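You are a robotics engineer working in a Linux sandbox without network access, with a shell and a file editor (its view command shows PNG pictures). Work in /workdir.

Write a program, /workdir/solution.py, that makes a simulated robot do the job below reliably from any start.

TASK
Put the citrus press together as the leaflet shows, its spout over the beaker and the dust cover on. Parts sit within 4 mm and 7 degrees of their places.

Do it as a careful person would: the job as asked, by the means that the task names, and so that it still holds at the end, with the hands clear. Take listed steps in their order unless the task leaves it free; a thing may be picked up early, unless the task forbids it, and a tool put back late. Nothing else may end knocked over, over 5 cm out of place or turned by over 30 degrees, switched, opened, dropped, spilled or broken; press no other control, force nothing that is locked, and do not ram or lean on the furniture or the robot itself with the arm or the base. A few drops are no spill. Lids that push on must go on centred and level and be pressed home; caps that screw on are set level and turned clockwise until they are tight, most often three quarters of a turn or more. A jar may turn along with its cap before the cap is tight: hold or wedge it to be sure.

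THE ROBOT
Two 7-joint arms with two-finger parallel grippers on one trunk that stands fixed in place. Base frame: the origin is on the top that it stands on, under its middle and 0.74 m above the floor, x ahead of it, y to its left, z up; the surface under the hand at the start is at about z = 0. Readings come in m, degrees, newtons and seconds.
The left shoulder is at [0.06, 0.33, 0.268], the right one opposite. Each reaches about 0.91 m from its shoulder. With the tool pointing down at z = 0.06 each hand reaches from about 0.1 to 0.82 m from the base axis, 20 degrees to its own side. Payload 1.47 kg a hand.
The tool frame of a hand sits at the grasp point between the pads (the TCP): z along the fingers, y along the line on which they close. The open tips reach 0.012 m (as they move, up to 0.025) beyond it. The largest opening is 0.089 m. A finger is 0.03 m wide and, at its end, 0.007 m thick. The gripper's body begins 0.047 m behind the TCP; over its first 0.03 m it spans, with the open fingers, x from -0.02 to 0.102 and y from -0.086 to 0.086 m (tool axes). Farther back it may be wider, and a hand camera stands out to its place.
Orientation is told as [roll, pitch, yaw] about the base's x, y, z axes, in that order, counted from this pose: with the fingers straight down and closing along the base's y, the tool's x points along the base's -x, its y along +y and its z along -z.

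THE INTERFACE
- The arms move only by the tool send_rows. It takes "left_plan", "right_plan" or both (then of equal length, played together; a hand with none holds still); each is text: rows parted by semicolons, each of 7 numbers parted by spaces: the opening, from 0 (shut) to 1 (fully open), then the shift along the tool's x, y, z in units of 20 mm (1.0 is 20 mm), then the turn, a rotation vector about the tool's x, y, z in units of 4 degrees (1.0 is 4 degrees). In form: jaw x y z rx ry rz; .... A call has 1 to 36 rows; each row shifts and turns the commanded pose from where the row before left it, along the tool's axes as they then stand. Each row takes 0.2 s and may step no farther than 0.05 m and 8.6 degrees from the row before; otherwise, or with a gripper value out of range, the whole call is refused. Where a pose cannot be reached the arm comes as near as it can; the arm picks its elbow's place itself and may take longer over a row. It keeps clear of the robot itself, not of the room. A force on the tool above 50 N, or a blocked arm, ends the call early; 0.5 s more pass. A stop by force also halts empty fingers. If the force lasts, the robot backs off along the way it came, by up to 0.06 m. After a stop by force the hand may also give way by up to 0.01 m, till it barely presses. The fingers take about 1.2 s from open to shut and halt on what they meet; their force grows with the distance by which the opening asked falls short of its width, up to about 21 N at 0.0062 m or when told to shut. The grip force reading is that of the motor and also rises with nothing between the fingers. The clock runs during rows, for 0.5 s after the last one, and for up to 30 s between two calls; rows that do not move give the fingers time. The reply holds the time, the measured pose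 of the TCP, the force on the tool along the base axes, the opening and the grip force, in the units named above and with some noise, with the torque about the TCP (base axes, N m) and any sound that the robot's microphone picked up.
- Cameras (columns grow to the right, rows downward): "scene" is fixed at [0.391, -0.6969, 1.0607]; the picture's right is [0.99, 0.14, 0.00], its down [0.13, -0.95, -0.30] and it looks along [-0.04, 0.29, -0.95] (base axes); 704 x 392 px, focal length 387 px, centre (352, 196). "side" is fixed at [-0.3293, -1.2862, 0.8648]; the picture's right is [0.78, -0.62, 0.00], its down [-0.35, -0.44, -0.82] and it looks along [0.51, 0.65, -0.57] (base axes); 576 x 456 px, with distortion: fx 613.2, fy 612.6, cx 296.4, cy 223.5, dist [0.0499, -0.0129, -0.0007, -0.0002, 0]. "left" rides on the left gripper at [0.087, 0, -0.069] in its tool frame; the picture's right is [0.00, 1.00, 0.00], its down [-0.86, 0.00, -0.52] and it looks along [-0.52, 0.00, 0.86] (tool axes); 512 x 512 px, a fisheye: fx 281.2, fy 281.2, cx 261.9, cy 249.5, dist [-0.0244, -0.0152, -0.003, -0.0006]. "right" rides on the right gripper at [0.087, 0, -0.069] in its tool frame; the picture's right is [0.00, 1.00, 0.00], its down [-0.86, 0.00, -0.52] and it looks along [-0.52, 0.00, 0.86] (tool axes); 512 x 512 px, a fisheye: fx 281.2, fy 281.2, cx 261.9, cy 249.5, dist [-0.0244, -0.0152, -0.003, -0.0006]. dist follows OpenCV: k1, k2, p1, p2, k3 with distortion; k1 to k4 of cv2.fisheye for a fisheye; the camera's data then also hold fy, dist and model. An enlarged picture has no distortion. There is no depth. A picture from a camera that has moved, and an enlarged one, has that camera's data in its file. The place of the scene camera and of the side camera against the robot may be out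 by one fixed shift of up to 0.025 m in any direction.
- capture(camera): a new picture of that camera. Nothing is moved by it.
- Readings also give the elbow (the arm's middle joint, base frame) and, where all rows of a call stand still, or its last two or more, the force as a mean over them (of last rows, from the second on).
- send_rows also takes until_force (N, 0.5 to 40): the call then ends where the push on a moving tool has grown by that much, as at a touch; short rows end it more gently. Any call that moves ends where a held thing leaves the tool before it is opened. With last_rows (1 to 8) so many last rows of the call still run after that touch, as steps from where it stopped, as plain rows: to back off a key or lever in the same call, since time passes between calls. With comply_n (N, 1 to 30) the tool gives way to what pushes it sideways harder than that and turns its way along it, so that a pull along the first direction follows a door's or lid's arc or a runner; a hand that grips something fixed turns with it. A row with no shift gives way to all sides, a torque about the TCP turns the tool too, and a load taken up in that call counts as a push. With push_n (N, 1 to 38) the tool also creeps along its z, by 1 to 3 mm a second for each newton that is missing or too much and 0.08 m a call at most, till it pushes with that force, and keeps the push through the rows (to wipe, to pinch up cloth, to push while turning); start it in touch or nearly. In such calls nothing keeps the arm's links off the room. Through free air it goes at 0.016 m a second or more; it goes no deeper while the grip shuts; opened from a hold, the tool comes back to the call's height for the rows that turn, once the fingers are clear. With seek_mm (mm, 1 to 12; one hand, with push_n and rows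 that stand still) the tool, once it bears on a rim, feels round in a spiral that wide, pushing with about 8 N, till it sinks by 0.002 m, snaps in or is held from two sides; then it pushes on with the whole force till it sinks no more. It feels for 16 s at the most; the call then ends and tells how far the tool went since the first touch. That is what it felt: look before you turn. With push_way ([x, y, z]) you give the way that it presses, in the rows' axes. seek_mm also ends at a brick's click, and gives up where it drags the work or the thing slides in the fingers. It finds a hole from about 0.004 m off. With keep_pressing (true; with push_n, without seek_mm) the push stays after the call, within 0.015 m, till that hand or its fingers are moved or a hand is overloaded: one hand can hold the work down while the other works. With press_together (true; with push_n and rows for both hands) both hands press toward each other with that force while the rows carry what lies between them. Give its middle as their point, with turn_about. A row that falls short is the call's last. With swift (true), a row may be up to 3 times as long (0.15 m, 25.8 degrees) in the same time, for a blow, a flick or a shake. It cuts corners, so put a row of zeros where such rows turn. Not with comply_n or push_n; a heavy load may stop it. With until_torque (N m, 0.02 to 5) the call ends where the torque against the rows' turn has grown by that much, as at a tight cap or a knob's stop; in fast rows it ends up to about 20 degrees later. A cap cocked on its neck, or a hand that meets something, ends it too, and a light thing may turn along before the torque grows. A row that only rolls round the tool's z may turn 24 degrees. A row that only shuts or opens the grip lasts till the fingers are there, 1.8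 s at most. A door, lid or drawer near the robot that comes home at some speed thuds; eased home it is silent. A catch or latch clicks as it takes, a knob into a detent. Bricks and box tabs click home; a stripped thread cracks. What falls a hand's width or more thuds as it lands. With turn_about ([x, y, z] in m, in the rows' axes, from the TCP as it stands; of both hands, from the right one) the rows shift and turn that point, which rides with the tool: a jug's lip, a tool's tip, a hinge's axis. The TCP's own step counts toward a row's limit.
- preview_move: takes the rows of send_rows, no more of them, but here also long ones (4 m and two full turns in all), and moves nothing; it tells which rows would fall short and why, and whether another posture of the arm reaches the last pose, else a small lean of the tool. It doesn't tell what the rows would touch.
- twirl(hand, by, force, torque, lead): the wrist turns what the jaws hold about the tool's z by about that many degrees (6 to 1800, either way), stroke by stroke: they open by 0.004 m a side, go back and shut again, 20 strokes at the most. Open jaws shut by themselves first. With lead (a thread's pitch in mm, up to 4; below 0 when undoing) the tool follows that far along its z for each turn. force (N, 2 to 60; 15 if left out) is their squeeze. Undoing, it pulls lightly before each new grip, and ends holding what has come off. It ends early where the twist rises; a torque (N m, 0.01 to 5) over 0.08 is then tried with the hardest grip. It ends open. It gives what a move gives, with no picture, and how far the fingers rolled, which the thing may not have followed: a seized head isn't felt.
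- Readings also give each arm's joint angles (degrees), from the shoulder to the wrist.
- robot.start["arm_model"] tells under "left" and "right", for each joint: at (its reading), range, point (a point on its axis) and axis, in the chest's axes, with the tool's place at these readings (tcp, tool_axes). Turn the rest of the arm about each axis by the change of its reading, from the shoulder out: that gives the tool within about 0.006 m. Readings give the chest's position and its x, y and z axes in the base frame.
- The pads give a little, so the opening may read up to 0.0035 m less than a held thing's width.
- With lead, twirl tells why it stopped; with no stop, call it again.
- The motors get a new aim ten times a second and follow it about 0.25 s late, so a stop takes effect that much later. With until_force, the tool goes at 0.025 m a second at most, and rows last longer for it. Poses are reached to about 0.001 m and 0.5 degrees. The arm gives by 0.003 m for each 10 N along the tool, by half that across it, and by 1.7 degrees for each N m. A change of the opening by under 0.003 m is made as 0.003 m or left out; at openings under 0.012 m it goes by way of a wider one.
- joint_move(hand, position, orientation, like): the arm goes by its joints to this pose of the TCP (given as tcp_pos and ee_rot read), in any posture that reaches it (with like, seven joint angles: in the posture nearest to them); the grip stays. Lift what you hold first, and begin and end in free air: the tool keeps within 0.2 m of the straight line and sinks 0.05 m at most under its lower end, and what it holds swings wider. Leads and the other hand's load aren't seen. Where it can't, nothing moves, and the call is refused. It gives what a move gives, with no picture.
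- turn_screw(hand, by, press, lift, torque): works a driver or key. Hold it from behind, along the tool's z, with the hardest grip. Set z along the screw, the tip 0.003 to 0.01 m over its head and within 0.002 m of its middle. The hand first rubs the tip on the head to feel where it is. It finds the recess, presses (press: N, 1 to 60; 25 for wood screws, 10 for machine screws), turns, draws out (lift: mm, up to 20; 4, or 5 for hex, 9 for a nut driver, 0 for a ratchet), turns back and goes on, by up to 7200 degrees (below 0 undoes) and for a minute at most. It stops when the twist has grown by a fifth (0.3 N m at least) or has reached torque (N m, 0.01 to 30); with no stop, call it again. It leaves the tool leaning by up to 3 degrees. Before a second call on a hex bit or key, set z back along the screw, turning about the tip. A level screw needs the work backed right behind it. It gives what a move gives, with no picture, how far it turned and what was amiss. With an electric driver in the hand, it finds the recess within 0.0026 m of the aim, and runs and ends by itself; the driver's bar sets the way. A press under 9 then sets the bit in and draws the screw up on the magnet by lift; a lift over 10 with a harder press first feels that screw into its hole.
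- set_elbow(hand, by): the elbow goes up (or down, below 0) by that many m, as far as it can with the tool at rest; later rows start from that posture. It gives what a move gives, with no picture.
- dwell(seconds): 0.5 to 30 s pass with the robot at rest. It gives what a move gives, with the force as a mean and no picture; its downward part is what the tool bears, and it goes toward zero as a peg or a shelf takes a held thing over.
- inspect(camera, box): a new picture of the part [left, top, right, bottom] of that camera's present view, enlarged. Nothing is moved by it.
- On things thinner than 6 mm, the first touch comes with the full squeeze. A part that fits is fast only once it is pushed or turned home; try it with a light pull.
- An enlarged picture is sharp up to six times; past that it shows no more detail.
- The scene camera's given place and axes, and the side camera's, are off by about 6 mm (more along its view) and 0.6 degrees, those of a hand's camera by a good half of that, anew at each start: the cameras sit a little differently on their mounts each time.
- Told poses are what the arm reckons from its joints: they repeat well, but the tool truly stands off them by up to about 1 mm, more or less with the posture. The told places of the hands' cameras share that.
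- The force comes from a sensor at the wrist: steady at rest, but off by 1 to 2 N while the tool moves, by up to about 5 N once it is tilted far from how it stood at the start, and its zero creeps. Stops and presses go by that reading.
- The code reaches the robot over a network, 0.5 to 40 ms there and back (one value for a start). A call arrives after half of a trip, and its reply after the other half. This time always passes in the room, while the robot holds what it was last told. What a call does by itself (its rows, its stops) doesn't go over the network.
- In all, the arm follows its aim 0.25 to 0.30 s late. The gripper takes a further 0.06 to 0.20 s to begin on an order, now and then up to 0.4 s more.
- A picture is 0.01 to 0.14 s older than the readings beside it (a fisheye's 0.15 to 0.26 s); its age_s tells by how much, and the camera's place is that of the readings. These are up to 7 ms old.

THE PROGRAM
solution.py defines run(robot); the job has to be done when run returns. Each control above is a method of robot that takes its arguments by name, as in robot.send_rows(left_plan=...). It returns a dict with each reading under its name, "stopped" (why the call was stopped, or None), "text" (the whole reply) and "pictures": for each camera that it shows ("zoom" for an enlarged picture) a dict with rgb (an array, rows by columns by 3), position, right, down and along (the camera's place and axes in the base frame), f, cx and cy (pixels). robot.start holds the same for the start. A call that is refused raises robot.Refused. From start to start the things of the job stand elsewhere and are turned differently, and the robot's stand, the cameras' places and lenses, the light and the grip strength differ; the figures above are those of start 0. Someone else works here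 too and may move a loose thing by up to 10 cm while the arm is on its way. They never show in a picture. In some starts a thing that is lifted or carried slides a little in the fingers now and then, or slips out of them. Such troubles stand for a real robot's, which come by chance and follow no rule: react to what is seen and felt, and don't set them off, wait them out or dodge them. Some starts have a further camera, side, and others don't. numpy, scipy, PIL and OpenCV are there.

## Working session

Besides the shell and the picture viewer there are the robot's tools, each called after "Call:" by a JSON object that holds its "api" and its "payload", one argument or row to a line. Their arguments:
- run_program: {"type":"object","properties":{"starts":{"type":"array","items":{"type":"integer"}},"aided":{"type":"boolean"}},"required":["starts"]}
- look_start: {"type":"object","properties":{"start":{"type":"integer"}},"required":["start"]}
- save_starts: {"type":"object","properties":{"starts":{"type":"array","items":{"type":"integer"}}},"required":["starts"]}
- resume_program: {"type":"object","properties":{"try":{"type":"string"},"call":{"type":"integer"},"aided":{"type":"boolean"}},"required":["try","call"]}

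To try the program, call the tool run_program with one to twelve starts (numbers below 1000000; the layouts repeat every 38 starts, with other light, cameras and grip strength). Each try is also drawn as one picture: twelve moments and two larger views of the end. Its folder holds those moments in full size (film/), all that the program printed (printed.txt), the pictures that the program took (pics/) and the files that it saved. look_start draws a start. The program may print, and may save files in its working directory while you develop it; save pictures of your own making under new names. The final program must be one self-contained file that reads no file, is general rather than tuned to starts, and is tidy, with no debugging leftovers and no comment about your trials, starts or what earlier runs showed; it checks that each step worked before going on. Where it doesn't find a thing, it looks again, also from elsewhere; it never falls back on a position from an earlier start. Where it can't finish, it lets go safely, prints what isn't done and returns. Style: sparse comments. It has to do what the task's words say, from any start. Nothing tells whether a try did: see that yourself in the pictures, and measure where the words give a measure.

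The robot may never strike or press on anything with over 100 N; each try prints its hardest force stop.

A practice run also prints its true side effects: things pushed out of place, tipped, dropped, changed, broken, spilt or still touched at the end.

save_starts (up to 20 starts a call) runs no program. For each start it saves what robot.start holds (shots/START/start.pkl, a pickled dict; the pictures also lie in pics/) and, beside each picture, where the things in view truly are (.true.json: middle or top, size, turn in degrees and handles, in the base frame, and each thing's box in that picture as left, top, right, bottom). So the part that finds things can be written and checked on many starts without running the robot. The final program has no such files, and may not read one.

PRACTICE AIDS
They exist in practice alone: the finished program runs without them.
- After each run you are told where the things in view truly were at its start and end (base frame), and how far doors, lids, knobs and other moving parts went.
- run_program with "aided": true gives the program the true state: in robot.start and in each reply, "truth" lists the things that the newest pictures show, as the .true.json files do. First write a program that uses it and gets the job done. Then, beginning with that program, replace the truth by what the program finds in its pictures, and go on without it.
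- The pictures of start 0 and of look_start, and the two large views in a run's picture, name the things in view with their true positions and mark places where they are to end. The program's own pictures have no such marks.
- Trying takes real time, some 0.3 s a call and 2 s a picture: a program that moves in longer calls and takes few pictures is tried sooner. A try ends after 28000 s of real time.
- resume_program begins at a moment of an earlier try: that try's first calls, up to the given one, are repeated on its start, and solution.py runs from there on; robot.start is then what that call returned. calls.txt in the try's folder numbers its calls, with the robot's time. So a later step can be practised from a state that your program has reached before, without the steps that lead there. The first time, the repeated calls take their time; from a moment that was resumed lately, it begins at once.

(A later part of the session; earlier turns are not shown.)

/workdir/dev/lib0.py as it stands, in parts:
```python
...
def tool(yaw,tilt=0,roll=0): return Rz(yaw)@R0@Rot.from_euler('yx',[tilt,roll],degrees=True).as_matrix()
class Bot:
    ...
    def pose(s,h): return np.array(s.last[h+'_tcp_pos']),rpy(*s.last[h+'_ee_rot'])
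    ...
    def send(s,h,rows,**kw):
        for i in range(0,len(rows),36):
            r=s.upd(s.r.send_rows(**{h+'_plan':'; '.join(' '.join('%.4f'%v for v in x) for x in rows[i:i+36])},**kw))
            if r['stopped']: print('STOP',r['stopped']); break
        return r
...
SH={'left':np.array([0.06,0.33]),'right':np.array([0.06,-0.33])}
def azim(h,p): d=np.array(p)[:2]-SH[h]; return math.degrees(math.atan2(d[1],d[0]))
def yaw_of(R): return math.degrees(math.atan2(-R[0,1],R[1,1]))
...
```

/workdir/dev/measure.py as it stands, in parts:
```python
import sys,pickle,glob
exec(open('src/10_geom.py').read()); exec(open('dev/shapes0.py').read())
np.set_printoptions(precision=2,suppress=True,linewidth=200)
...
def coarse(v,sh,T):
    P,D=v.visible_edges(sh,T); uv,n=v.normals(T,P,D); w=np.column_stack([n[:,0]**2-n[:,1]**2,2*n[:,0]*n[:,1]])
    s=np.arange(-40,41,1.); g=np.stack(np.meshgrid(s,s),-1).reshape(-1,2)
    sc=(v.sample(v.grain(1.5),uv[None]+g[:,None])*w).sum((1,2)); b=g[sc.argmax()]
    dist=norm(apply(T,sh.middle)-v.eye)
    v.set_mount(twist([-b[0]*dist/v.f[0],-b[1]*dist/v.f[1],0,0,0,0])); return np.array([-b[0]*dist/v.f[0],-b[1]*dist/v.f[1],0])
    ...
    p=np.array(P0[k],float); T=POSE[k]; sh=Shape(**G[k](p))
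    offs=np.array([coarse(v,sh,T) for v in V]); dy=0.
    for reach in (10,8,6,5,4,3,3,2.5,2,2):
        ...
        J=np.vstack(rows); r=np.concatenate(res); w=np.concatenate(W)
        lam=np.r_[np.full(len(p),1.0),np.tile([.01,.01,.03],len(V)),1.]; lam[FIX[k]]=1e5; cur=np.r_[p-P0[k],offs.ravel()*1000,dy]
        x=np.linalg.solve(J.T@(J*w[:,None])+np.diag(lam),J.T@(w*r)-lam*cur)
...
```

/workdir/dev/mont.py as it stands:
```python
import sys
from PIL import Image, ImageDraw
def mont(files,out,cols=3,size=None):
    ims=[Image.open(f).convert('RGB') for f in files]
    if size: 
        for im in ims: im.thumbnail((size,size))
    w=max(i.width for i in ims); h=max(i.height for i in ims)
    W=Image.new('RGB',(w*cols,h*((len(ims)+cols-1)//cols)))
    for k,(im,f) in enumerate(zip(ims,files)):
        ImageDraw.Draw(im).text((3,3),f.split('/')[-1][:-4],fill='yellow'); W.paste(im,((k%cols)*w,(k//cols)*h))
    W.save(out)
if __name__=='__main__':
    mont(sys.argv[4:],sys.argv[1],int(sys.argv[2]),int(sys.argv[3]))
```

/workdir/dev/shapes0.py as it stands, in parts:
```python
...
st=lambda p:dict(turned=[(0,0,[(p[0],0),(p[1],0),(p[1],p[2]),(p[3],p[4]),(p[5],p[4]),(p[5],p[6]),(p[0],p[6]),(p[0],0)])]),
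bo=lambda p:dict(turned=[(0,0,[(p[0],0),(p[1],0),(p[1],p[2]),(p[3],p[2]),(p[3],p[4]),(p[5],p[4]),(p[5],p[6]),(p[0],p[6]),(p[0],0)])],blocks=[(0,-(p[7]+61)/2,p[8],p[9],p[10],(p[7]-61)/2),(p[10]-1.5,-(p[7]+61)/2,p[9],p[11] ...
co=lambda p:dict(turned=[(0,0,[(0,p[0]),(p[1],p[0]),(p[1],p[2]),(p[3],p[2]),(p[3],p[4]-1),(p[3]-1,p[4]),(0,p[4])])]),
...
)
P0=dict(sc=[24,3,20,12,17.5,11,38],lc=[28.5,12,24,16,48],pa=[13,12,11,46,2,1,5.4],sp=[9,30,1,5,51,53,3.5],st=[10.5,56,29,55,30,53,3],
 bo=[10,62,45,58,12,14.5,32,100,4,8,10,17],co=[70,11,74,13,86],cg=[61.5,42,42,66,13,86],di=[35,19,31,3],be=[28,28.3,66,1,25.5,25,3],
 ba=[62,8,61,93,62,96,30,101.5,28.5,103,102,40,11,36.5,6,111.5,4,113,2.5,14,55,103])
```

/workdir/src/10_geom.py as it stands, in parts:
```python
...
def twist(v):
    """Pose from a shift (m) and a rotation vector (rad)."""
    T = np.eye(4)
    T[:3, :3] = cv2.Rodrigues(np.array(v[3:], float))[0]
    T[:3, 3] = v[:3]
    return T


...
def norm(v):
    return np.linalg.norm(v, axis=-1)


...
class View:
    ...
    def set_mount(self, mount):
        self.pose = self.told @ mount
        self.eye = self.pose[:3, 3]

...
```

View /workdir/tmp/m.png

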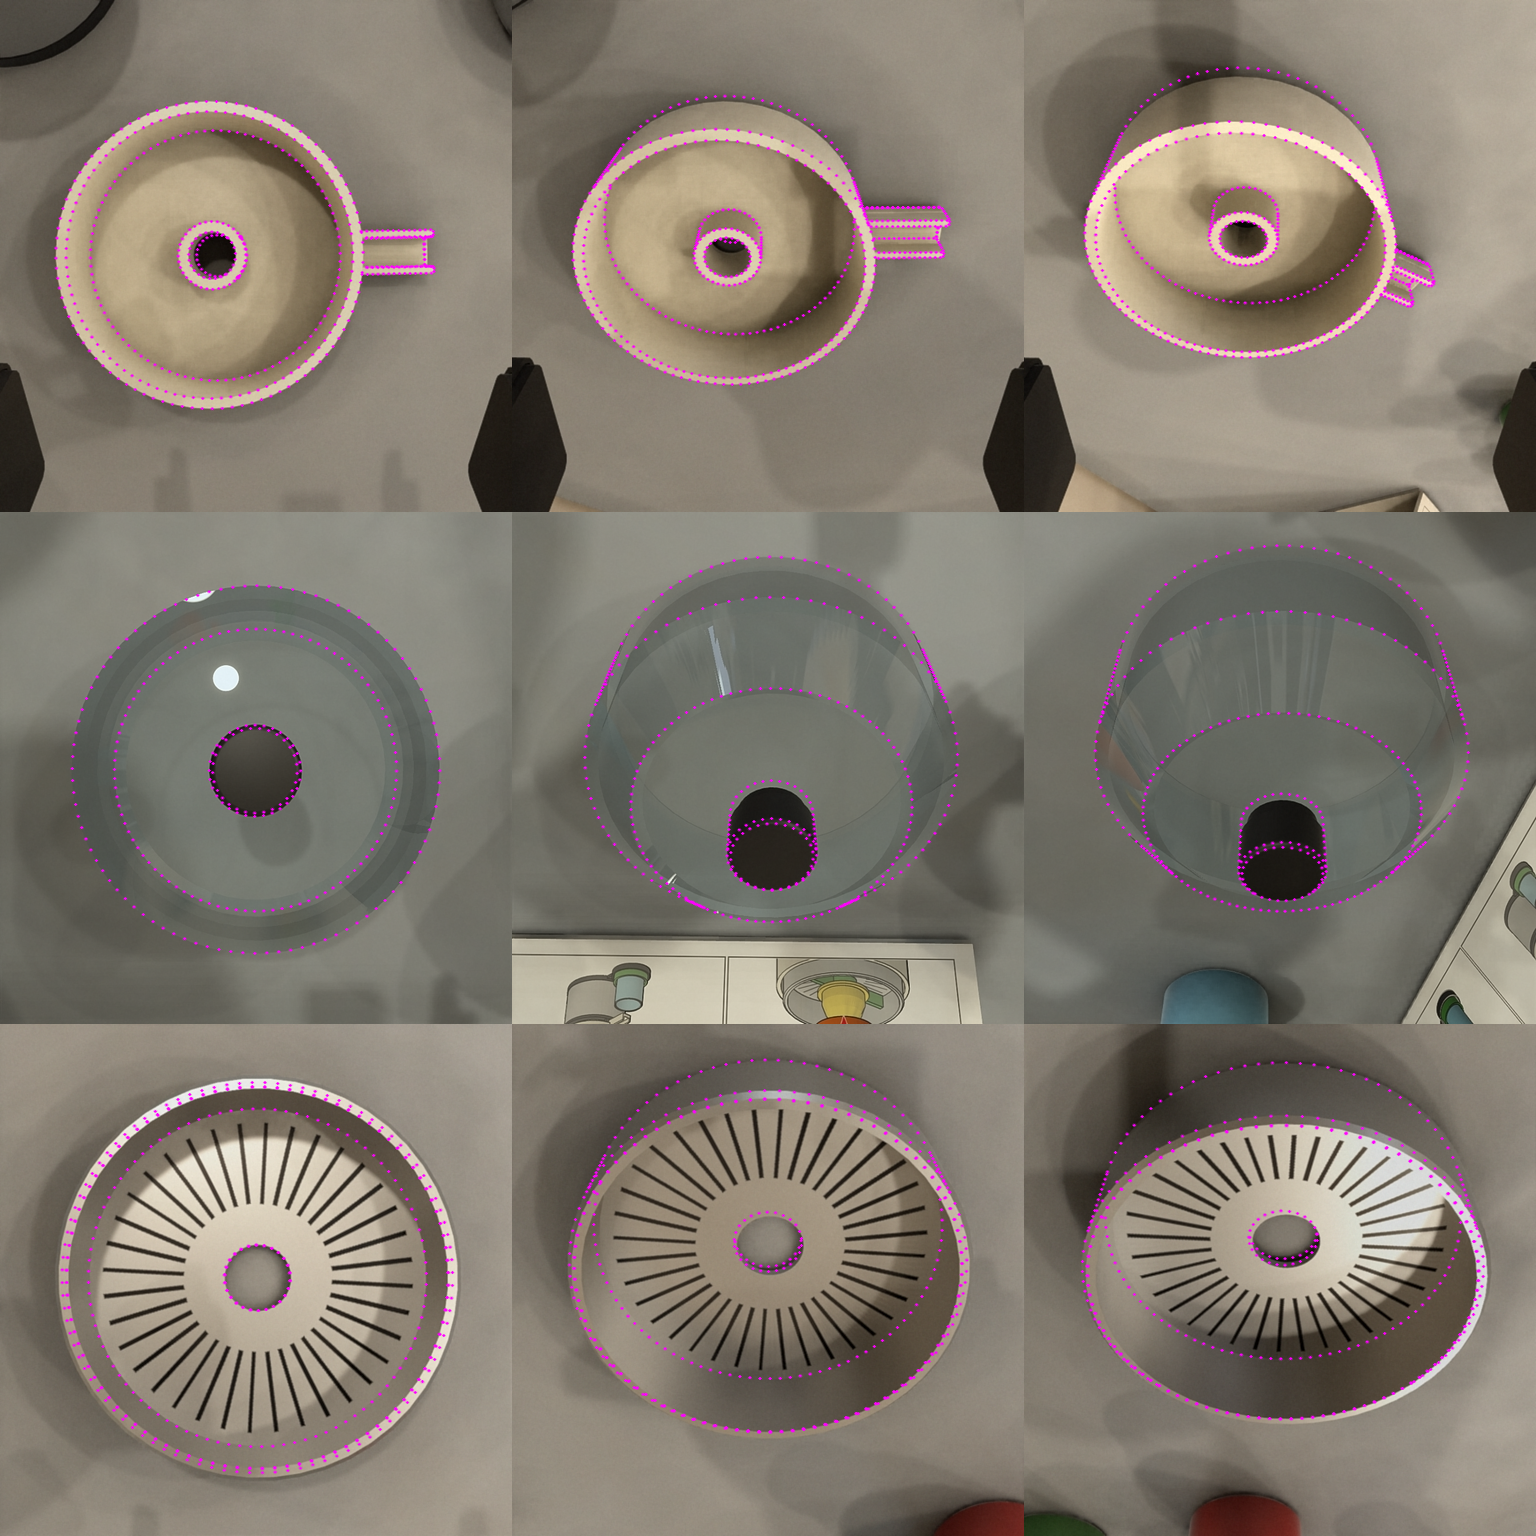

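```bash
cd /workdir; python3 - <<'EOF'
s=open('dev/measure.py').read()
s=s.replace("    offs=np.array([coarse(v,sh,T) for v in V]); dy=0.","    Z=0.0067 if k in('ba','di','sp','st','bo') else -0.0005\n    for v in V: v.told=v.told@twist([0,0,Z,0,0,0]); v.set_mount(np.eye(4))\n    offs=np.array([coarse(v,sh,T) for v in V]); dy=0.")
s=s.replace("[.01,.01,.03]","[.01,.01,.3]").replace("be=[2]","be=[1,2]")
open('dev/measure.py','w').write(s)
s=open('dev/shapes0.py').read()
s=s.replace("[(p[0],0),(p[1],0),(p[1],p[2]),(p[3],p[2]),(p[3],p[4]),(p[5],p[4]),(p[5],p[6]),(p[0],p[6]),(p[0],0)]","[(p[0],p[12]),(p[1],p[12]),(p[1],p[2]),(p[3],p[2]),(p[3],p[4]),(p[5],p[4]),(p[5],p[6]),(p[0],p[6]),(p[0],p[12])]").replace("100,4,8,10,17]","100,4,7,10,16.5,6]").replace("st=[10.5,56,29,55,30,53,3]","st=[10.5,56,29,55,30,52.5,3]").replace("be=[28,28.3,66,1,25.5,25,3]","be=[28,28.25,66,1.5,25,25,3]")
open('dev/shapes0.py','w').write(s)
EOF
python3 dev/measure.py be ba di sp st bo; python3 - <<'EOF'
import cv2,numpy as np
cv2.imwrite('/workdir/tmp/m.png',np.vstack([cv2.imread('/workdir/tmp/fit_%s.png'%k) for k in ('ba',)]))
EOF
```

```text
be [27.68 28.25 66.    1.53 25.04 24.75  3.79] 
   yaw -0.0 offs [ 0.5  -0.28  3.8   1.21 -1.32  3.59  0.36 -2.11  3.13] rms 0.51
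ba [ 62.     9.83  61.13  89.74  61.22  95.03  30.15 100.89  28.13 102.91 102.03  39.89  11.78  36.87   8.67 111.38   4.09 113.     2.56  14.18  55.78 101.84] 
   yaw -0.54 offs [-0.99  1.08 -0.15 -1.56 -0.57 -1.37 -2.39 -1.59 -0.8  -1.14 -0.57  1.08 -2.21 -1.01 -0.93 -1.95 -0.14 -1.21 -0.4  -0.04  2.1   0.52 -0.65 -0.05  1.16 -0.53  1.52] rms 0.44
di [35.   19.   30.92  4.01] 
   yaw -0.0 offs [-1.18  1.11  0.46 -0.06  1.25 -1.42 -0.93  2.64 -0.02] rms 0.33
sp [ 9.   30.99  0.99  5.01 51.56 53.    3.53] 
   yaw -0.96 offs [-0.22 -0.26  0.51  0.45 -0.17  0.12  2.05 -0.04 -0.01] rms 0.38
st [10.31 56.   26.15 54.96 30.   52.22  3.75] 
   yaw -0.0 offs [ 0.   -0.22 -0.76 -0.15  0.95 -2.36 -0.38  0.53 -1.53] rms 0.3
bo [10.08 62.   45.   57.82 12.89 14.56 31.06 99.78  2.87  2.96  9.85 16.4   8.86] 
   yaw -0.19 offs [-0.14  0.51  2.61 -0.62 -0.99 -0.05 -0.46 -0.17 -0.47] rms 0.25
```

View /workdir/tmp/m.png

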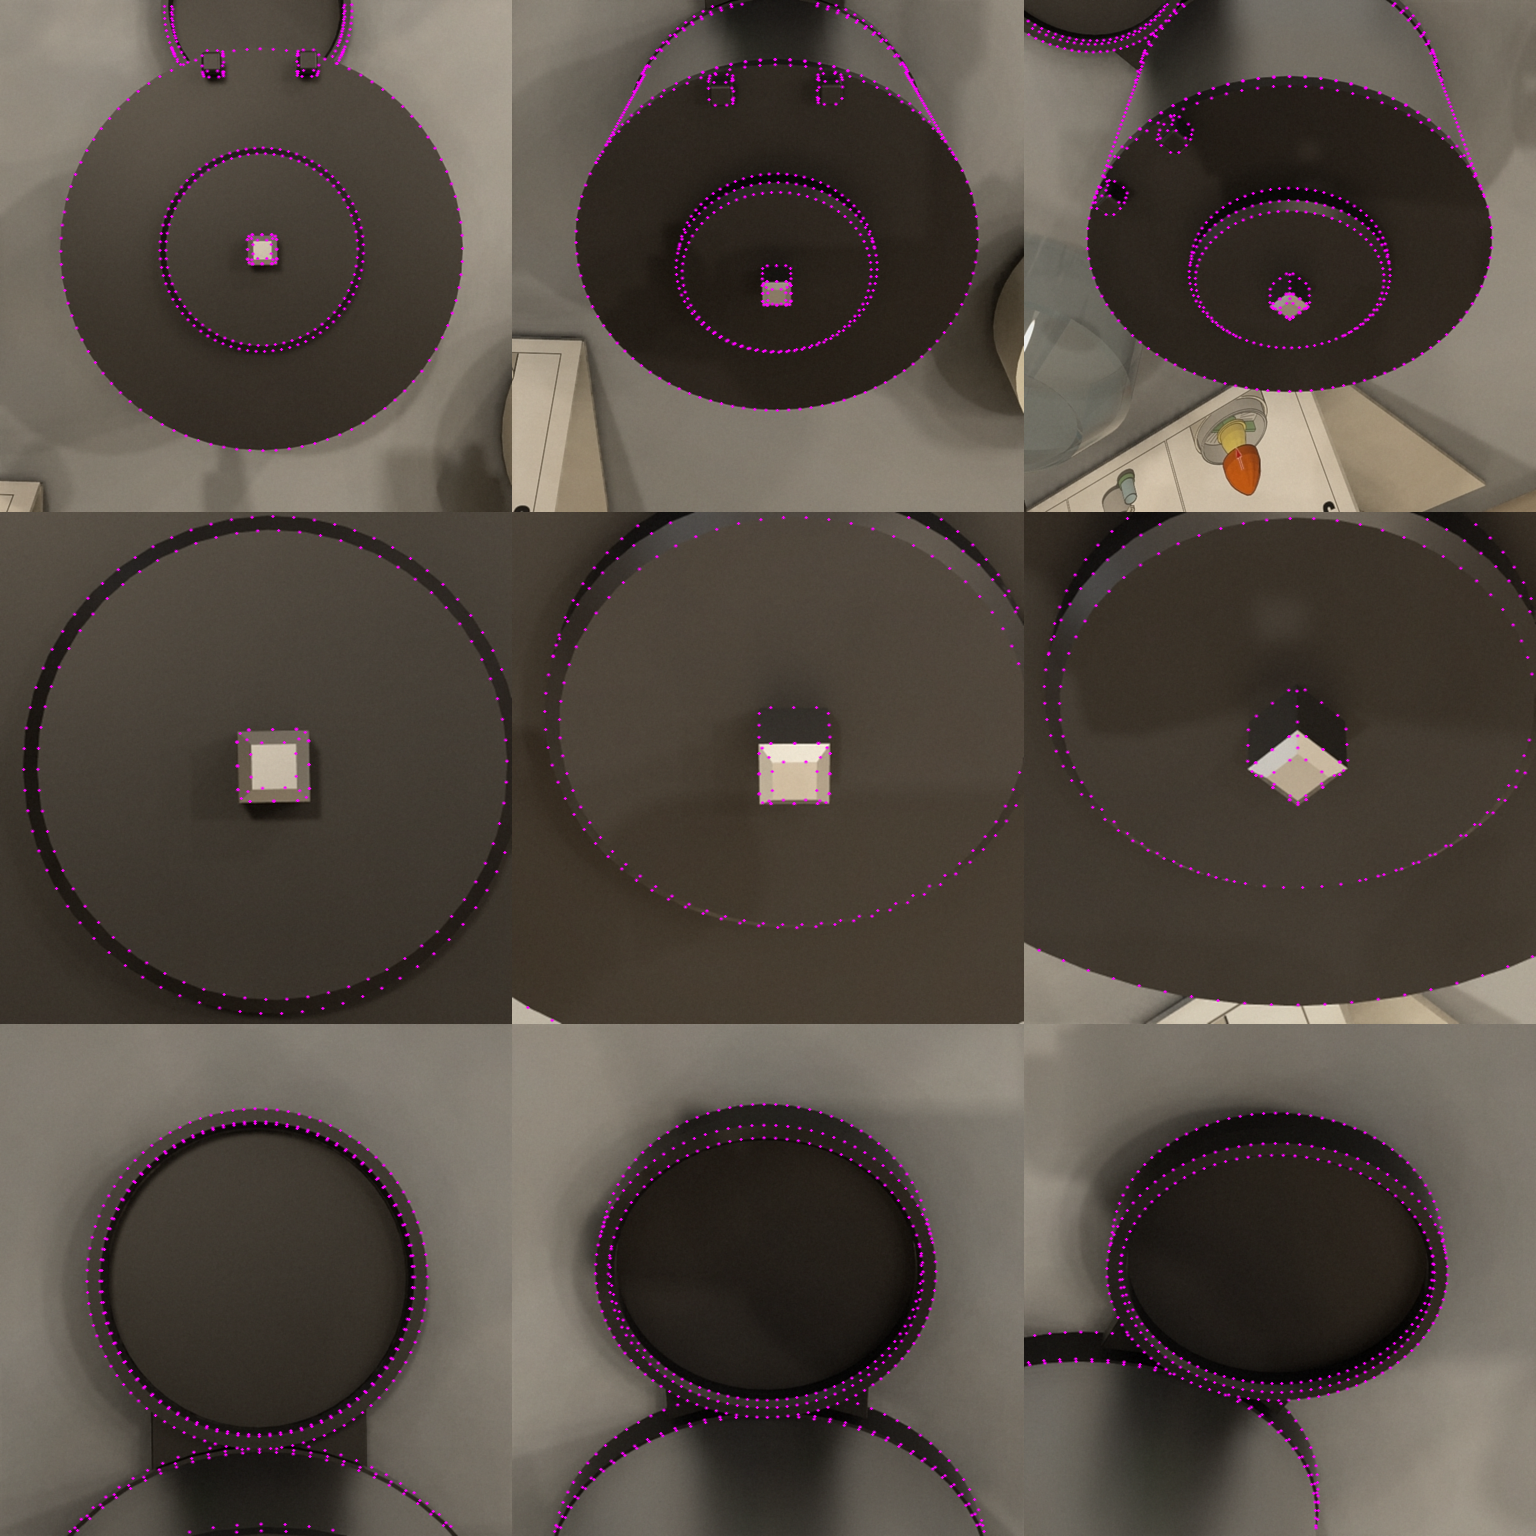

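```bash
cd /workdir; cat > dev/e4.py <<'EOF'
import time
def polar(h,r,az,z,rel):
    return np.array([*(SH[h]+r*np.array([math.cos(math.radians(az)),math.sin(math.radians(az))])),z]),tool(az+rel)
def run(robot):
    b=Bot(robot)
    def path(h,a,c,n=8): return [polar(h,*(np.array(a)+(np.array(c)-np.array(a))*i/n)) for i in range(1,n+1)]
    def cur(h):
        p,R=b.pose(h); j7=b.last[h+'_joint angles'][6]; az=azim(h,p); rel=(yaw_of(R)-az)%360
        return [np.linalg.norm(p[:2]-SH[h]),az,p[2],rel]
    for h,az in(('right',-90),('left',0)):
        r=b.send(h,b.rows(h,path(h,cur(h),[0.4,az,0.3,180]))); print(r[h+'_joint angles'])
    h='left'; home=[0.4,0,0.3,180]
    def pv(*pts):
        way=[];a=home
        for c in pts: way+=path(h,a,c,6 if abs(a[2]-c[2])<1e-6 else 1); a=c
        rows=b.rows(h,way,step=1,turn=90)
        t=time.time(); r=robot.preview_move(left_plan='; '.join(' '.join('%.4f'%v for v in x) for x in rows))
        return r
    r=pv([0.3,-30,0.3,90],[0.3,-30,0.03,90]); print(r)
    r=pv([0.8,-30,0.3,90],[0.8,-30,0.03,90]); print(r)
    for rr in (0.08,0.1,0.12,0.14,0.17,0.2,0.24,0.66,0.69,0.72,0.74):
        for rel in (30,90,180,270):
            r=pv([rr,-30,0.3,rel],[rr,-30,0.15,rel],[rr,-30,0.025,rel]); print(rr,rel,r['text'][:200].replace('\n',' | '))
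    for x,y in ((0.07,-0.13),(0.12,-0.25),(0.1,-0.07),(0.1,0.06),(0.15,-0.2),(0.2,-0.27),(0.2,-0.35),(0.13,-0.15)):
        for yaw in (90,180,270):
            az=azim(h,[x,y]); rr=np.linalg.norm([x,y]-SH[h]); rel=(yaw-az)%360
            r=pv([rr,az,0.3,rel],[rr,az,0.15,rel],[rr,az,0.025,rel]); print(x,y,yaw,r['text'][:200].replace('\n',' | '))
    for rr,z in ((0.2,0.3),(0.14,0.15),(0.3,0.3),(0.5,0.3),(0.68,0.2),(0.4,0.3)):
        r=b.send(h,b.rows(h,path(h,cur(h),[rr,-20,z,180]))); print(rr,z,r[h+'_tcp_pos'],r[h+'_joint angles'])
EOF
cat dev/lib0.py dev/e4.py > solution.py
```

```text
(no output)
```

Call:
{"api": "run_program", "payload": {
  "starts": [9],
  "aided": true
}}

```text
start 9: the program ran to its end; ended at 28 s after 79 calls; force stops 1, the hardest at 85 N; side effects: none; picture: runs/006_start9/film.png
truly, at the start (base frame, m): citrus press base middle [0.394, -0.014, 0.057], turned -89.0 degrees; drip dish middle [0.186, 0.052, 0.01], turned -70.0 degrees; juice beaker middle [0.267, -0.192, 0.033], turned -79.0 degrees; drive spindle middle [0.363, -0.369, 0.027], turned 13.0 degrees; spouted juice bowl middle [0.475, 0.195, 0.023], turned 1.0 degrees; pulp strainer middle [0.184, 0.192, 0.015], turned -29.0 degrees; pulp paddle middle [0.105, -0.153, 0.006], turned -163.0 degrees; small reamer cone middle [0.339, -0.309, 0.019], turned -65.0 degrees; large reamer cone middle [0.436, -0.296, 0.024], turned 24.0 degrees; dust cover middle [0.419, -0.155, 0.043], turned -89.0 degrees; leaflet middle [0.633, -0.294, 0.133], turned -88.0 degrees
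truly, at the end (base frame, m): citrus press base middle [0.394, -0.014, 0.057], turned -89.0 degrees; drip dish middle [0.186, 0.052, 0.01], turned -70.0 degrees; juice beaker middle [0.267, -0.192, 0.033], turned -79.0 degrees; drive spindle middle [0.363, -0.369, 0.027], turned 13.0 degrees; spouted juice bowl middle [0.475, 0.195, 0.023], turned 1.0 degrees; pulp strainer middle [0.184, 0.192, 0.015], turned -29.0 degrees; pulp paddle middle [0.105, -0.153, 0.006], turned -163.0 degrees; small reamer cone middle [0.339, -0.309, 0.019], turned -65.0 degrees; large reamer cone middle [0.436, -0.296, 0.024], turned 24.0 degrees; dust cover middle [0.419, -0.155, 0.043], turned -89.0 degrees; brown mailer left front ear middle [0.021, -0.691, 0.002], turned to -0.0 degrees (shut 90.0, open 0.0); brown mailer left outer wall middle [0.104, -0.682, 0.002], turned to -0.0 degrees (shut 90.0, open 0.0); brown mailer front wall middle [0.02, -0.8, 0.002], turned to 0.0 degrees (shut 90.0, open 0.0); brown mailer middle [0.104, -0.8, 0.002], turned -90.0 degrees; brown mailer left wall top middle [0.104, -0.649, 0.002], turned to 0.0 degrees (shut 90.0, open 0.0); brown mailer left inner wall middle [0.104, -0.617, 0.002], turned to 0.0 degrees (shut 90.0, open 0.0)
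truly, parts that move: brown mailer left outer wall turns from 90 (shut) to 0 (open) degrees: -0 at the start, -0 to -0 on the way, -0 at the end; brown mailer left back ear turns from 90 (shut) to 0 (open) degrees: 0 at the start, 0 to 0 on the way, 0 at the end; brown mailer left wall top turns from 90 (shut) to 0 (open) degrees: 0 at the start, 0 to 0 on the way, 0 at the end; brown mailer back wall turns from 90 (shut) to 0 (open) degrees: -0 at the start, -0 to -0 on the way, -0 at the end; brown mailer left inner wall turns from 90 (shut) to 0 (open) degrees: 0 at the start, 0 to 0 on the way, 0 at the end; brown mailer left front ear turns from 90 (shut) to 0 (open) degrees: -0 at the start, -0 to -0 on the way, -0 at the end; brown mailer front wall turns from 90 (shut) to 0 (open) degrees: 0 at the start, 0 to 0 on the way, 0 at the end
rm would meet the other arm; short by 0.022 m and 3.0 degrees; no clear posture reaches the last pose from here; it does with the tool turned by [0
0.2 -0.27 90 left hand would fall short: row 7, 8 (row 7: the arm would meet the other arm; short by 0.136 m and 0.0 degrees; no clear posture reaches the last pose from here; it does with the tool turned by [-15.
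0.2 -0.27 180 left hand would fall short: row 7, 8 (row 7: the arm would meet the other arm; short by 0.044 m and 0.0 degrees; another posture of the arm reaches the last pose)
0.2 -0.27 270 left hand would fall short: row 7, 8 (row 7: the arm would meet the other arm; short by 0.136 m and 0.0 degrees; no clear posture reaches the last pose from here; it does with the tool turned by [0.0,
0.2 -0.35 90 left hand would fall short: row 6, 7, 8 (row 6: the arm is stretched; short by 0.08 m and 8.0 degrees; no clear posture reaches the last pose from here)
0.2 -0.35 180 left hand would fall short: row 6, 7, 8 (row 6: the arm is stretched; short by 0.081 m and 0.0 degrees; no clear posture reaches the last pose from here; it does with the tool turned by [-15.0, 0.0, 0
0.2 -0.35 270 left hand would fall short: row 6, 7, 8 (row 6: the arm is stretched; short by 0.08 m and 8.0 degrees; no clear posture reaches the last pose from here; it does with the tool turned by [-21.0, 21.0, 0
0.13 -0.15 90 left hand would fall short: row 7, 8 (row 7: the arm would meet the other arm; short by 0.124 m and 0.0 degrees; another posture of the arm reaches the last pose)
0.13 -0.15 180 left hand would fall short: row 7, 8 (row 7: the arm would meet the other arm; short by 0.143 m and 0.0 degrees; another posture of the arm reaches the last pose)
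0.13 -0.15 270 left hand would fall short: row 7, 8 (row 7: the arm would meet the other arm; short by 0.085 m and 0.0 degrees; another posture of the arm reaches the last pose)
0.2 0.3 [0.2478, 0.2615, 0.298] [17.1, -57.5, 2.1, 147.9, 1.2, 89.6, -1.7]
0.14 0.15 [0.192, 0.2813, 0.1502] [18.0, -83.2, 2.2, 179.1, 2.2, 83.9, -1.9]
0.3 0.3 [0.342, 0.2272, 0.3005] [16.4, -35.3, 2.7, 136.4, 1.7, 79.0, -2.1]
0.5 0.3 [0.5303, 0.1588, 0.2995] [15.8, 4.2, 4.4, 100.2, -0.3, 75.7, 0.4]
STOP stopped in row 8 (left hand): the force on the tool passed its limit at 85 N (the readings are from after the stop); the commanded pose is now the measured one
0.68 0.2 [0.6673, 0.1094, 0.2183] [17.3, 34.8, 4.2, 70.7, -2.8, 72.5, 2.0]
0.4 0.3 [0.4361, 0.1943, 0.3022] [14.6, -14.6, 4.5, 119.7, 1.4, 75.8, -1.4]
```

```bash
cd /workdir; cat runs/006*/printed.txt | cut -c1-900 | sed 's/nothing was moved//'
```

```text
[-21.8, -30.9, -54.7, 119.6, -25.0, 80.5, 22.3]
[6.5, -15.3, -5.9, 121.0, -1.3, 74.4, 1.3]
{'stopped': None, 'text': 'every row is in reach', 'every row is in reach': '', 'truth': [{'name': 'citrus press base', 'centre': [0.394, -0.014, 0.057], 'size': [0.124, 0.204, 0.113], 'yaw': -89.0, 'tilt': 0, 'foot_top_z': [0.0, 0.113]}, {'name': 'drip dish', 'centre': [0.186, 0.052, 0.01], 'size': [0.07, 0.07, 0.019], 'yaw': -70.0, 'tilt': 0, 'foot_top_z': [0.0, 0.019]}, {'name': 'juice beaker', 'centre': [0.267, -0.192, 0.033], 'size': [0.057, 0.056, 0.066], 'yaw': -79.0, 'tilt': 0, 'foot_top_z': [0.0, 0.066]}, {'name': 'drive spindle', 'centre': [0.363, -0.369, 0.027], 'size': [0.018, 0.018, 0.053], 'yaw': 13.0, 'tilt': 0, 'foot_top_z': [0.0, 0.053]}, {'name': 'spouted juice bowl', 'centre': [0.475, 0.195, 0.023], 'size': [0.124, 0.162, 0.045], 'yaw': 1.0, 'tilt': 0, 'foot_top_z': [0.0, 0.045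]}, {'name': 'pulp strainer', 'centre': [0.184, 0.192, 0.015], 'size': [0.112, 0.112, 0.03], 
{'stopped': None, 'text': 'left hand would fall short: row 4, 5, 6, 7 (row 4: the arm is stretched; short by 0.004 m and 1.0 degrees; no clear posture reaches the last pose from here)', 'left hand would fall short': 'row 4, 5, 6, 7 (row 4: the arm is stretched; short by 0.004 m and 1.0 degrees; no clear posture reaches the last pose from here)', 'truth': [{'name': 'citrus press base', 'centre': [0.394, -0.014, 0.057], 'size': [0.124, 0.204, 0.113], 'yaw': -89.0, 'tilt': 0, 'foot_top_z': [0.0, 0.113]}, {'name': 'drip dish', 'centre': [0.186, 0.052, 0.01], 'size': [0.07, 0.07, 0.019], 'yaw': -70.0, 'tilt': 0, 'foot_top_z': [0.0, 0.019]}, {'name': 'juice beaker', 'centre': [0.267, -0.192, 0.033], 'size': [0.057, 0.056, 0.066], 'yaw': -79.0, 'tilt': 0, 'foot_top_z': [0.0, 0.066]}, {'name': 'drive spindle', 'centre': [0.363, -0.369, 0.027], 'size': [0.018, 0.018, 0.053], 'yaw': 13.0, 'tilt': 
0.08 30 left hand would fall short: row 6, 7, 8 (row 6: the arm would meet the robot's body; short by 0.027 m and 15.0 degrees; no clear posture reaches the last pose from here)
0.08 90 left hand would fall short: row 6, 7, 8 (row 6: the arm would meet the robot's body; short by 0.045 m and 16.0 degrees; no clear posture reaches the last pose from here)
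0.08 180 left hand would fall short: row 7, 8 (row 7: the arm would meet the robot's body; short by 0.106 m and 0.0 degrees; no clear posture reaches the last pose from here)
0.08 270 left hand would fall short: row 6, 7, 8 (row 6: the arm would meet the robot's body; short by 0.042 m and 8.0 degrees; no clear posture reaches the last pose from here)
0.1 30 left hand would fall short: row 6, 7, 8 (row 6: the arm would meet the robot's body; short by 0.006 m and 4.0 degrees; no clear posture reaches the last pose from here)
0.1 90 left hand would fall short: row 6, 7, 8 (row 6: the arm would meet the robot's body; short by 0.026 m and 10.0 degrees; no clear posture reaches the last pose from here)
0.1 180 left hand would fall short: row 7, 8 (row 7: the arm would meet the robot's body; short by 0.085 m and 0.0 degrees; no clear posture reaches the last pose from here; it does with the tool turned by [-
0.1 270 left hand would fall short: row 6, 7, 8 (row 6: the arm would meet the robot's body; short by 0.026 m and 5.0 degrees; no clear posture reaches the last pose from here)
0.12 30 left hand would fall short: row 7, 8 (row 7: the arm would meet the robot's body; short by 0.089 m and 0.0 degrees; no clear posture reaches the last pose from here; it does with the tool turned by [0
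0.12 90 left hand would fall short: row 6, 7, 8 (row 6: the arm would meet the robot's body; short by 0.007 m and 3.0 degrees; no clear posture reaches the last pose from here)
0.12 180 left hand would fall short: row 7, 8 (row 7: the arm would meet the robot's body; short by 0.06 m and 0.0 degrees; no clear posture reaches the last pose from here; it does with the tool turned by [-4
0.12 270 left hand would fall short: row 6, 7, 8 (row 6: the arm would meet the robot's body; short by 0.009 m and 2.0 degrees; no clear posture reaches the last pose from here)
0.14 30 left hand would fall short: row 7, 8 (row 7: the arm would meet the robot's body; short by 0.068 m and 0.0 degrees; no clear posture reaches the last pose from here; it does with the tool turned by [1
0.14 90 left hand would fall short: row 7, 8 (row 7: the arm would meet the robot's body; short by 0.09 m and 0.0 degrees; no clear posture reaches the last pose from here; it does with the tool turned by [-8
0.14 180 left hand would fall short: row 8 (row 8: joint 2, 4 at its end (1 is at the shoulder); short by 0.074 m and 0.0 degrees; another posture of the arm reaches the last pose)
0.14 270 left hand would fall short: row 7, 8 (row 7: the arm would meet the robot's body; short by 0.087 m and 0.0 degrees; no clear posture reaches the last pose from here; it does with the tool turned by [1
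0.17 30 left hand would fall short: row 8 (row 8: joint 2, 4 at its end (1 is at the shoulder); short by 0.009 m and 2.0 degrees; another posture of the arm reaches the last pose)
0.17 90 left hand would fall short: row 8 (row 8: joint 2, 4 at its end (1 is at the shoulder); short by 0.025 m and 0.0 degrees; another posture of the arm reaches the last pose)
0.17 180 left hand would fall short: row 8 (row 8: joint 2, 4 at its end (1 is at the shoulder); short by 0.025 m and 0.0 degrees; another posture of the arm reaches the last pose)
0.17 270 left hand would fall short: row 8 (row 8: joint 2, 4 at its end (1 is at the shoulder); short by 0.025 m and 0.0 degrees; another posture of the arm reaches the last pose)
0.2 30 every row is in reach
0.2 90 every row is in reach
0.2 180 every row is in reach
0.2 270 every row is in reach
0.24 30 every row is in reach
0.24 90 every row is in reach
0.24 180 every row is in reach
0.24 270 every row is in reach
0.66 30 every row is in reach
0.66 90 every row is in reach
0.66 180 every row is in reach
0.66 270 every row is in reach
0.69 30 left hand would fall short: row 6, 7 (row 6: the arm is stretched; short by 0.041 m and 16.0 degrees; another posture of the arm reaches the last pose)
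0.69 90 left hand would fall short: row 6, 7 (row 6: the arm is stretched; short by 0.041 m and 11.0 degrees; another posture of the arm reaches the last pose)
0.69 180 left hand would fall short: row 6, 7 (row 6: the arm is stretched; short by 0.041 m and 2.0 degrees; another posture of the arm reaches the last pose)
0.69 270 left hand would fall short: row 6, 7 (row 6: the arm is stretched; short by 0.041 m and 5.0 degrees; another posture of the arm reaches the last pose)
0.72 30 left hand would fall short: row 5, 6, 7 (row 5: the arm is stretched; short by 0.005 m and 2.0 degrees; another posture of the arm reaches the last pose)
0.72 90 left hand would fall short: row 5, 6, 7 (row 5: the arm is stretched; short by 0.005 m and 1.0 degrees; another posture of the arm reaches the last pose)
0.72 180 left hand would fall short: row 5, 6, 7 (row 5: the arm is stretched; short by 0.005 m and 0.0 degrees; another posture of the arm reaches the last pose)
0.72 270 left hand would fall short: row 5, 6, 7 (row 5: the arm is stretched; short by 0.005 m and 0.0 degrees; another posture of the arm reaches the last pose)
0.74 30 left hand would fall short: row 5, 6, 7, 8 (row 5: the arm is stretched; short by 0.028 m and 11.0 degrees; no clear posture reaches the last pose from here; it does with the tool turned by [0.0, -30.
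0.74 90 left hand would fall short: row 5, 6, 7, 8 (row 5: the arm is stretched; short by 0.028 m and 7.0 degrees; no clear posture reaches the last pose from here; it does with the tool turned by [-15.0, -26
0.74 180 left hand would fall short: row 5, 6, 7, 8 (row 5: the arm is stretched; short by 0.028 m and 2.0 degrees; no clear posture reaches the last pose from here; it does with the tool turned by [-8.0, -13.
0.74 270 left hand would fall short: row 5, 6, 7, 8 (row 5: the arm is stretched; short by 0.028 m and 3.0 degrees; no clear posture reaches the last pose from here; it does with the tool turned by [-8.0, -13.
0.07 -0.13 90 left hand would fall short: row 6, 7, 8 (row 6: the arm would meet the other arm; short by 0.036 m and 5.0 degrees; another posture of the arm reaches the last pose)
0.07 -0.13 180 left hand would fall short: row 6, 7, 8 (row 6: the arm would meet the other arm; short by 0.031 m and 0.0 degrees; another posture of the arm reaches the last pose)
0.07 -0.13 270 left hand would fall short: row 7, 8 (row 7: the arm would meet the other arm; short by 0.091 m and 0.0 degrees; another posture of the arm reaches the last pose)
0.12 -0.25 90 left hand would fall short: row 6, 7, 8 (row 6: the arm would meet the other arm; short by 0.08 m and 8.0 degrees; no clear posture reaches the last pose from here; it does with the tool turned by [-2
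0.12 -0.25 180 left hand would fall short: row 6, 7, 8 (row 6: the arm would meet the other arm; short by 0.046 m and 0.0 degrees; no clear posture reaches the last pose from here)
0.12 -0.25 270 left hand would fall short: row 6, 7, 8 (row 6: the arm would meet the other arm; short by 0.077 m and 8.0 degrees; no clear posture reaches the last pose from here; it does with the tool turned by [-
0.1 -0.07 90 every row is in reach
0.1 -0.07 180 every row is in reach
0.1 -0.07 270 every row is in reach
0.1 0.06 90 every row is in reach
0.1 0.06 180 every row is in reach
0.1 0.06 270 every row is in reach
0.15 -0.2 90 left hand would fall short: row 6, 7, 8 (row 6: the arm would meet the other arm; short by 0.025 m and 3.0 degrees; no clear posture reaches the last pose from here; it does with the tool turned by [-
0.15 -0.2 180 left hand would fall short: row 6, 7, 8 (row 6: the arm would meet the other arm; short by 0.008 m and 0.0 degrees; no clear posture reaches the last pose from here; it does with the tool turned by [-
0.15 -0.2 270 left hand would fall short: row 6, 7, 8 (row 6: the arm would meet the other arm; short by 0.022 m and 3.0 degrees; no clear posture reaches the last pose from here; it does with the tool turned by [0
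0.2 -0.27 90 left hand would fall short: row 7, 8 (row 7: the arm would meet the other arm; short by 0.136 m and 0.0 degrees; no clear posture reaches the last pose from here; it does with the tool turned by [-15.
0.2 -0.27 180 left hand would fall short: row 7, 8 (row 7: the arm would meet the other arm; short by 0.044 m and 0.0 degrees; another posture of the arm reaches the last pose)
0.2 -0.27 270 left hand would fall short: row 7, 8 (row 7: the arm would meet the other arm; short by 0.136 m and 0.0 degrees; no clear posture reaches the last pose from here; it does with the tool turned by [0.0,
0.2 -0.35 90 left hand would fall short: row 6, 7, 8 (row 6: the arm is stretched; short by 0.08 m and 8.0 degrees; no clear posture reaches the last pose from here)
0.2 -0.35 180 left hand would fall short: row 6, 7, 8 (row 6: the arm is stretched; short by 0.081 m and 0.0 degrees; no clear posture reaches the last pose from here; it does with the tool turned by [-15.0, 0.0, 0
0.2 -0.35 270 left hand would fall short: row 6, 7, 8 (row 6: the arm is stretched; short by 0.08 m and 8.0 degrees; no clear posture reaches the last pose from here; it does with the tool turned by [-21.0, 21.0, 0
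0.13 -0.15 90 left hand would fall short: row 7, 8 (row 7: the arm would meet the other arm; short by 0.124 m and 0.0 degrees; another posture of the arm reaches the last pose)
0.13 -0.15 180 left hand would fall short: row 7, 8 (row 7: the arm would meet the other arm; short by 0.143 m and 0.0 degrees; another posture of the arm reaches the last pose)
0.13 -0.15 270 left hand would fall short: row 7, 8 (row 7: the arm would meet the other arm; short by 0.085 m and 0.0 degrees; another posture of the arm reaches the last pose)
0.2 0.3 [0.2478, 0.2615, 0.298] [17.1, -57.5, 2.1, 147.9, 1.2, 89.6, -1.7]
0.14 0.15 [0.192, 0.2813, 0.1502] [18.0, -83.2, 2.2, 179.1, 2.2, 83.9, -1.9]
0.3 0.3 [0.342, 0.2272, 0.3005] [16.4, -35.3, 2.7, 136.4, 1.7, 79.0, -2.1]
0.5 0.3 [0.5303, 0.1588, 0.2995] [15.8, 4.2, 4.4, 100.2, -0.3, 75.7, 0.4]
STOP stopped in row 8 (left hand): the force on the tool passed its limit at 85 N (the readings are from after the stop); the commanded pose is now the measured one
0.68 0.2 [0.6673, 0.1094, 0.2183] [17.3, 34.8, 4.2, 70.7, -2.8, 72.5, 2.0]
0.4 0.3 [0.4361, 0.1943, 0.3022] [14.6, -14.6, 4.5, 119.7, 1.4, 75.8, -1.4]
```

```bash
cd /workdir; ls runs/006_start9/film; python3 dev/mont.py tmp/m.png 2 700 runs/006_start9/film/0[69]*.png runs/006_start9/film/1*.png; python3 - <<'EOF'
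import json,glob,pickle
for s in range(20):
    for f in glob.glob(f'/workdir/shots/{s}/pics/*.true.json'):
        T={t['name']:t for t in json.load(open(f))['things']}
        if 'leaflet' in T: print(s,T['leaflet']['centre'],T['leaflet']['size'],T['leaflet']['yaw'],T['leaflet'].get('tilt'),T['leaflet'].get('foot_top_z')); break
EOF
```

```text
00_0s.png
01_0s.png
02_8s.png
03_8s.png
04_15s.png
05_15s.png
06_21s.png
07_21s.png
08_28s.png
09_28s.png
10_28s.png
11_28s.png
1 [0.64, -0.148, 0.133] [0.42, 0.193, 0.265] -90.0 0 [0.0, 0.265]
2 [0.621, -0.325, 0.133] [0.42, 0.193, 0.265] -90.0 0 [0.0, 0.265]
3 [0.622, -0.228, 0.133] [0.42, 0.193, 0.265] -94.0 0 [0.0, 0.265]
4 [0.617, -0.284, 0.133] [0.42, 0.193, 0.265] -91.0 0 [0.0, 0.265]
5 [0.634, -0.17, 0.133] [0.42, 0.193, 0.265] -90.0 0 [0.0, 0.265]
6 [0.63, -0.326, 0.133] [0.42, 0.193, 0.265] -87.0 0 [0.0, 0.265]
7 [0.627, -0.252, 0.133] [0.42, 0.193, 0.265] -87.0 0 [0.0, 0.265]
8 [0.636, -0.312, 0.133] [0.42, 0.193, 0.265] -91.0 0 [0.0, 0.265]
9 [0.633, -0.294, 0.133] [0.42, 0.193, 0.265] -88.0 0 [0.0, 0.265]
10 [0.631, -0.323, 0.133] [0.42, 0.193, 0.265] -89.0 0 [0.0, 0.265]
11 [0.625, -0.208, 0.133] [0.42, 0.193, 0.265] -87.0 0 [0.0, 0.265]
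12 [0.617, -0.193, 0.133] [0.42, 0.193, 0.265] -92.0 0 [0.0, 0.265]
15 [0.556, -0.264, 0.133] [0.42, 0.193, 0.265] -83.0 0 [0.0, 0.265]
17 [0.632, -0.314, 0.133] [0.42, 0.193, 0.265] -88.0 0 [0.0, 0.265]
18 [0.619, -0.108, 0.133] [0.42, 0.193, 0.265] -90.0 0 [0.0, 0.265]
19 [0.631, -0.256, 0.133] [0.42, 0.193, 0.265] -90.0 0 [0.0, 0.265]
```

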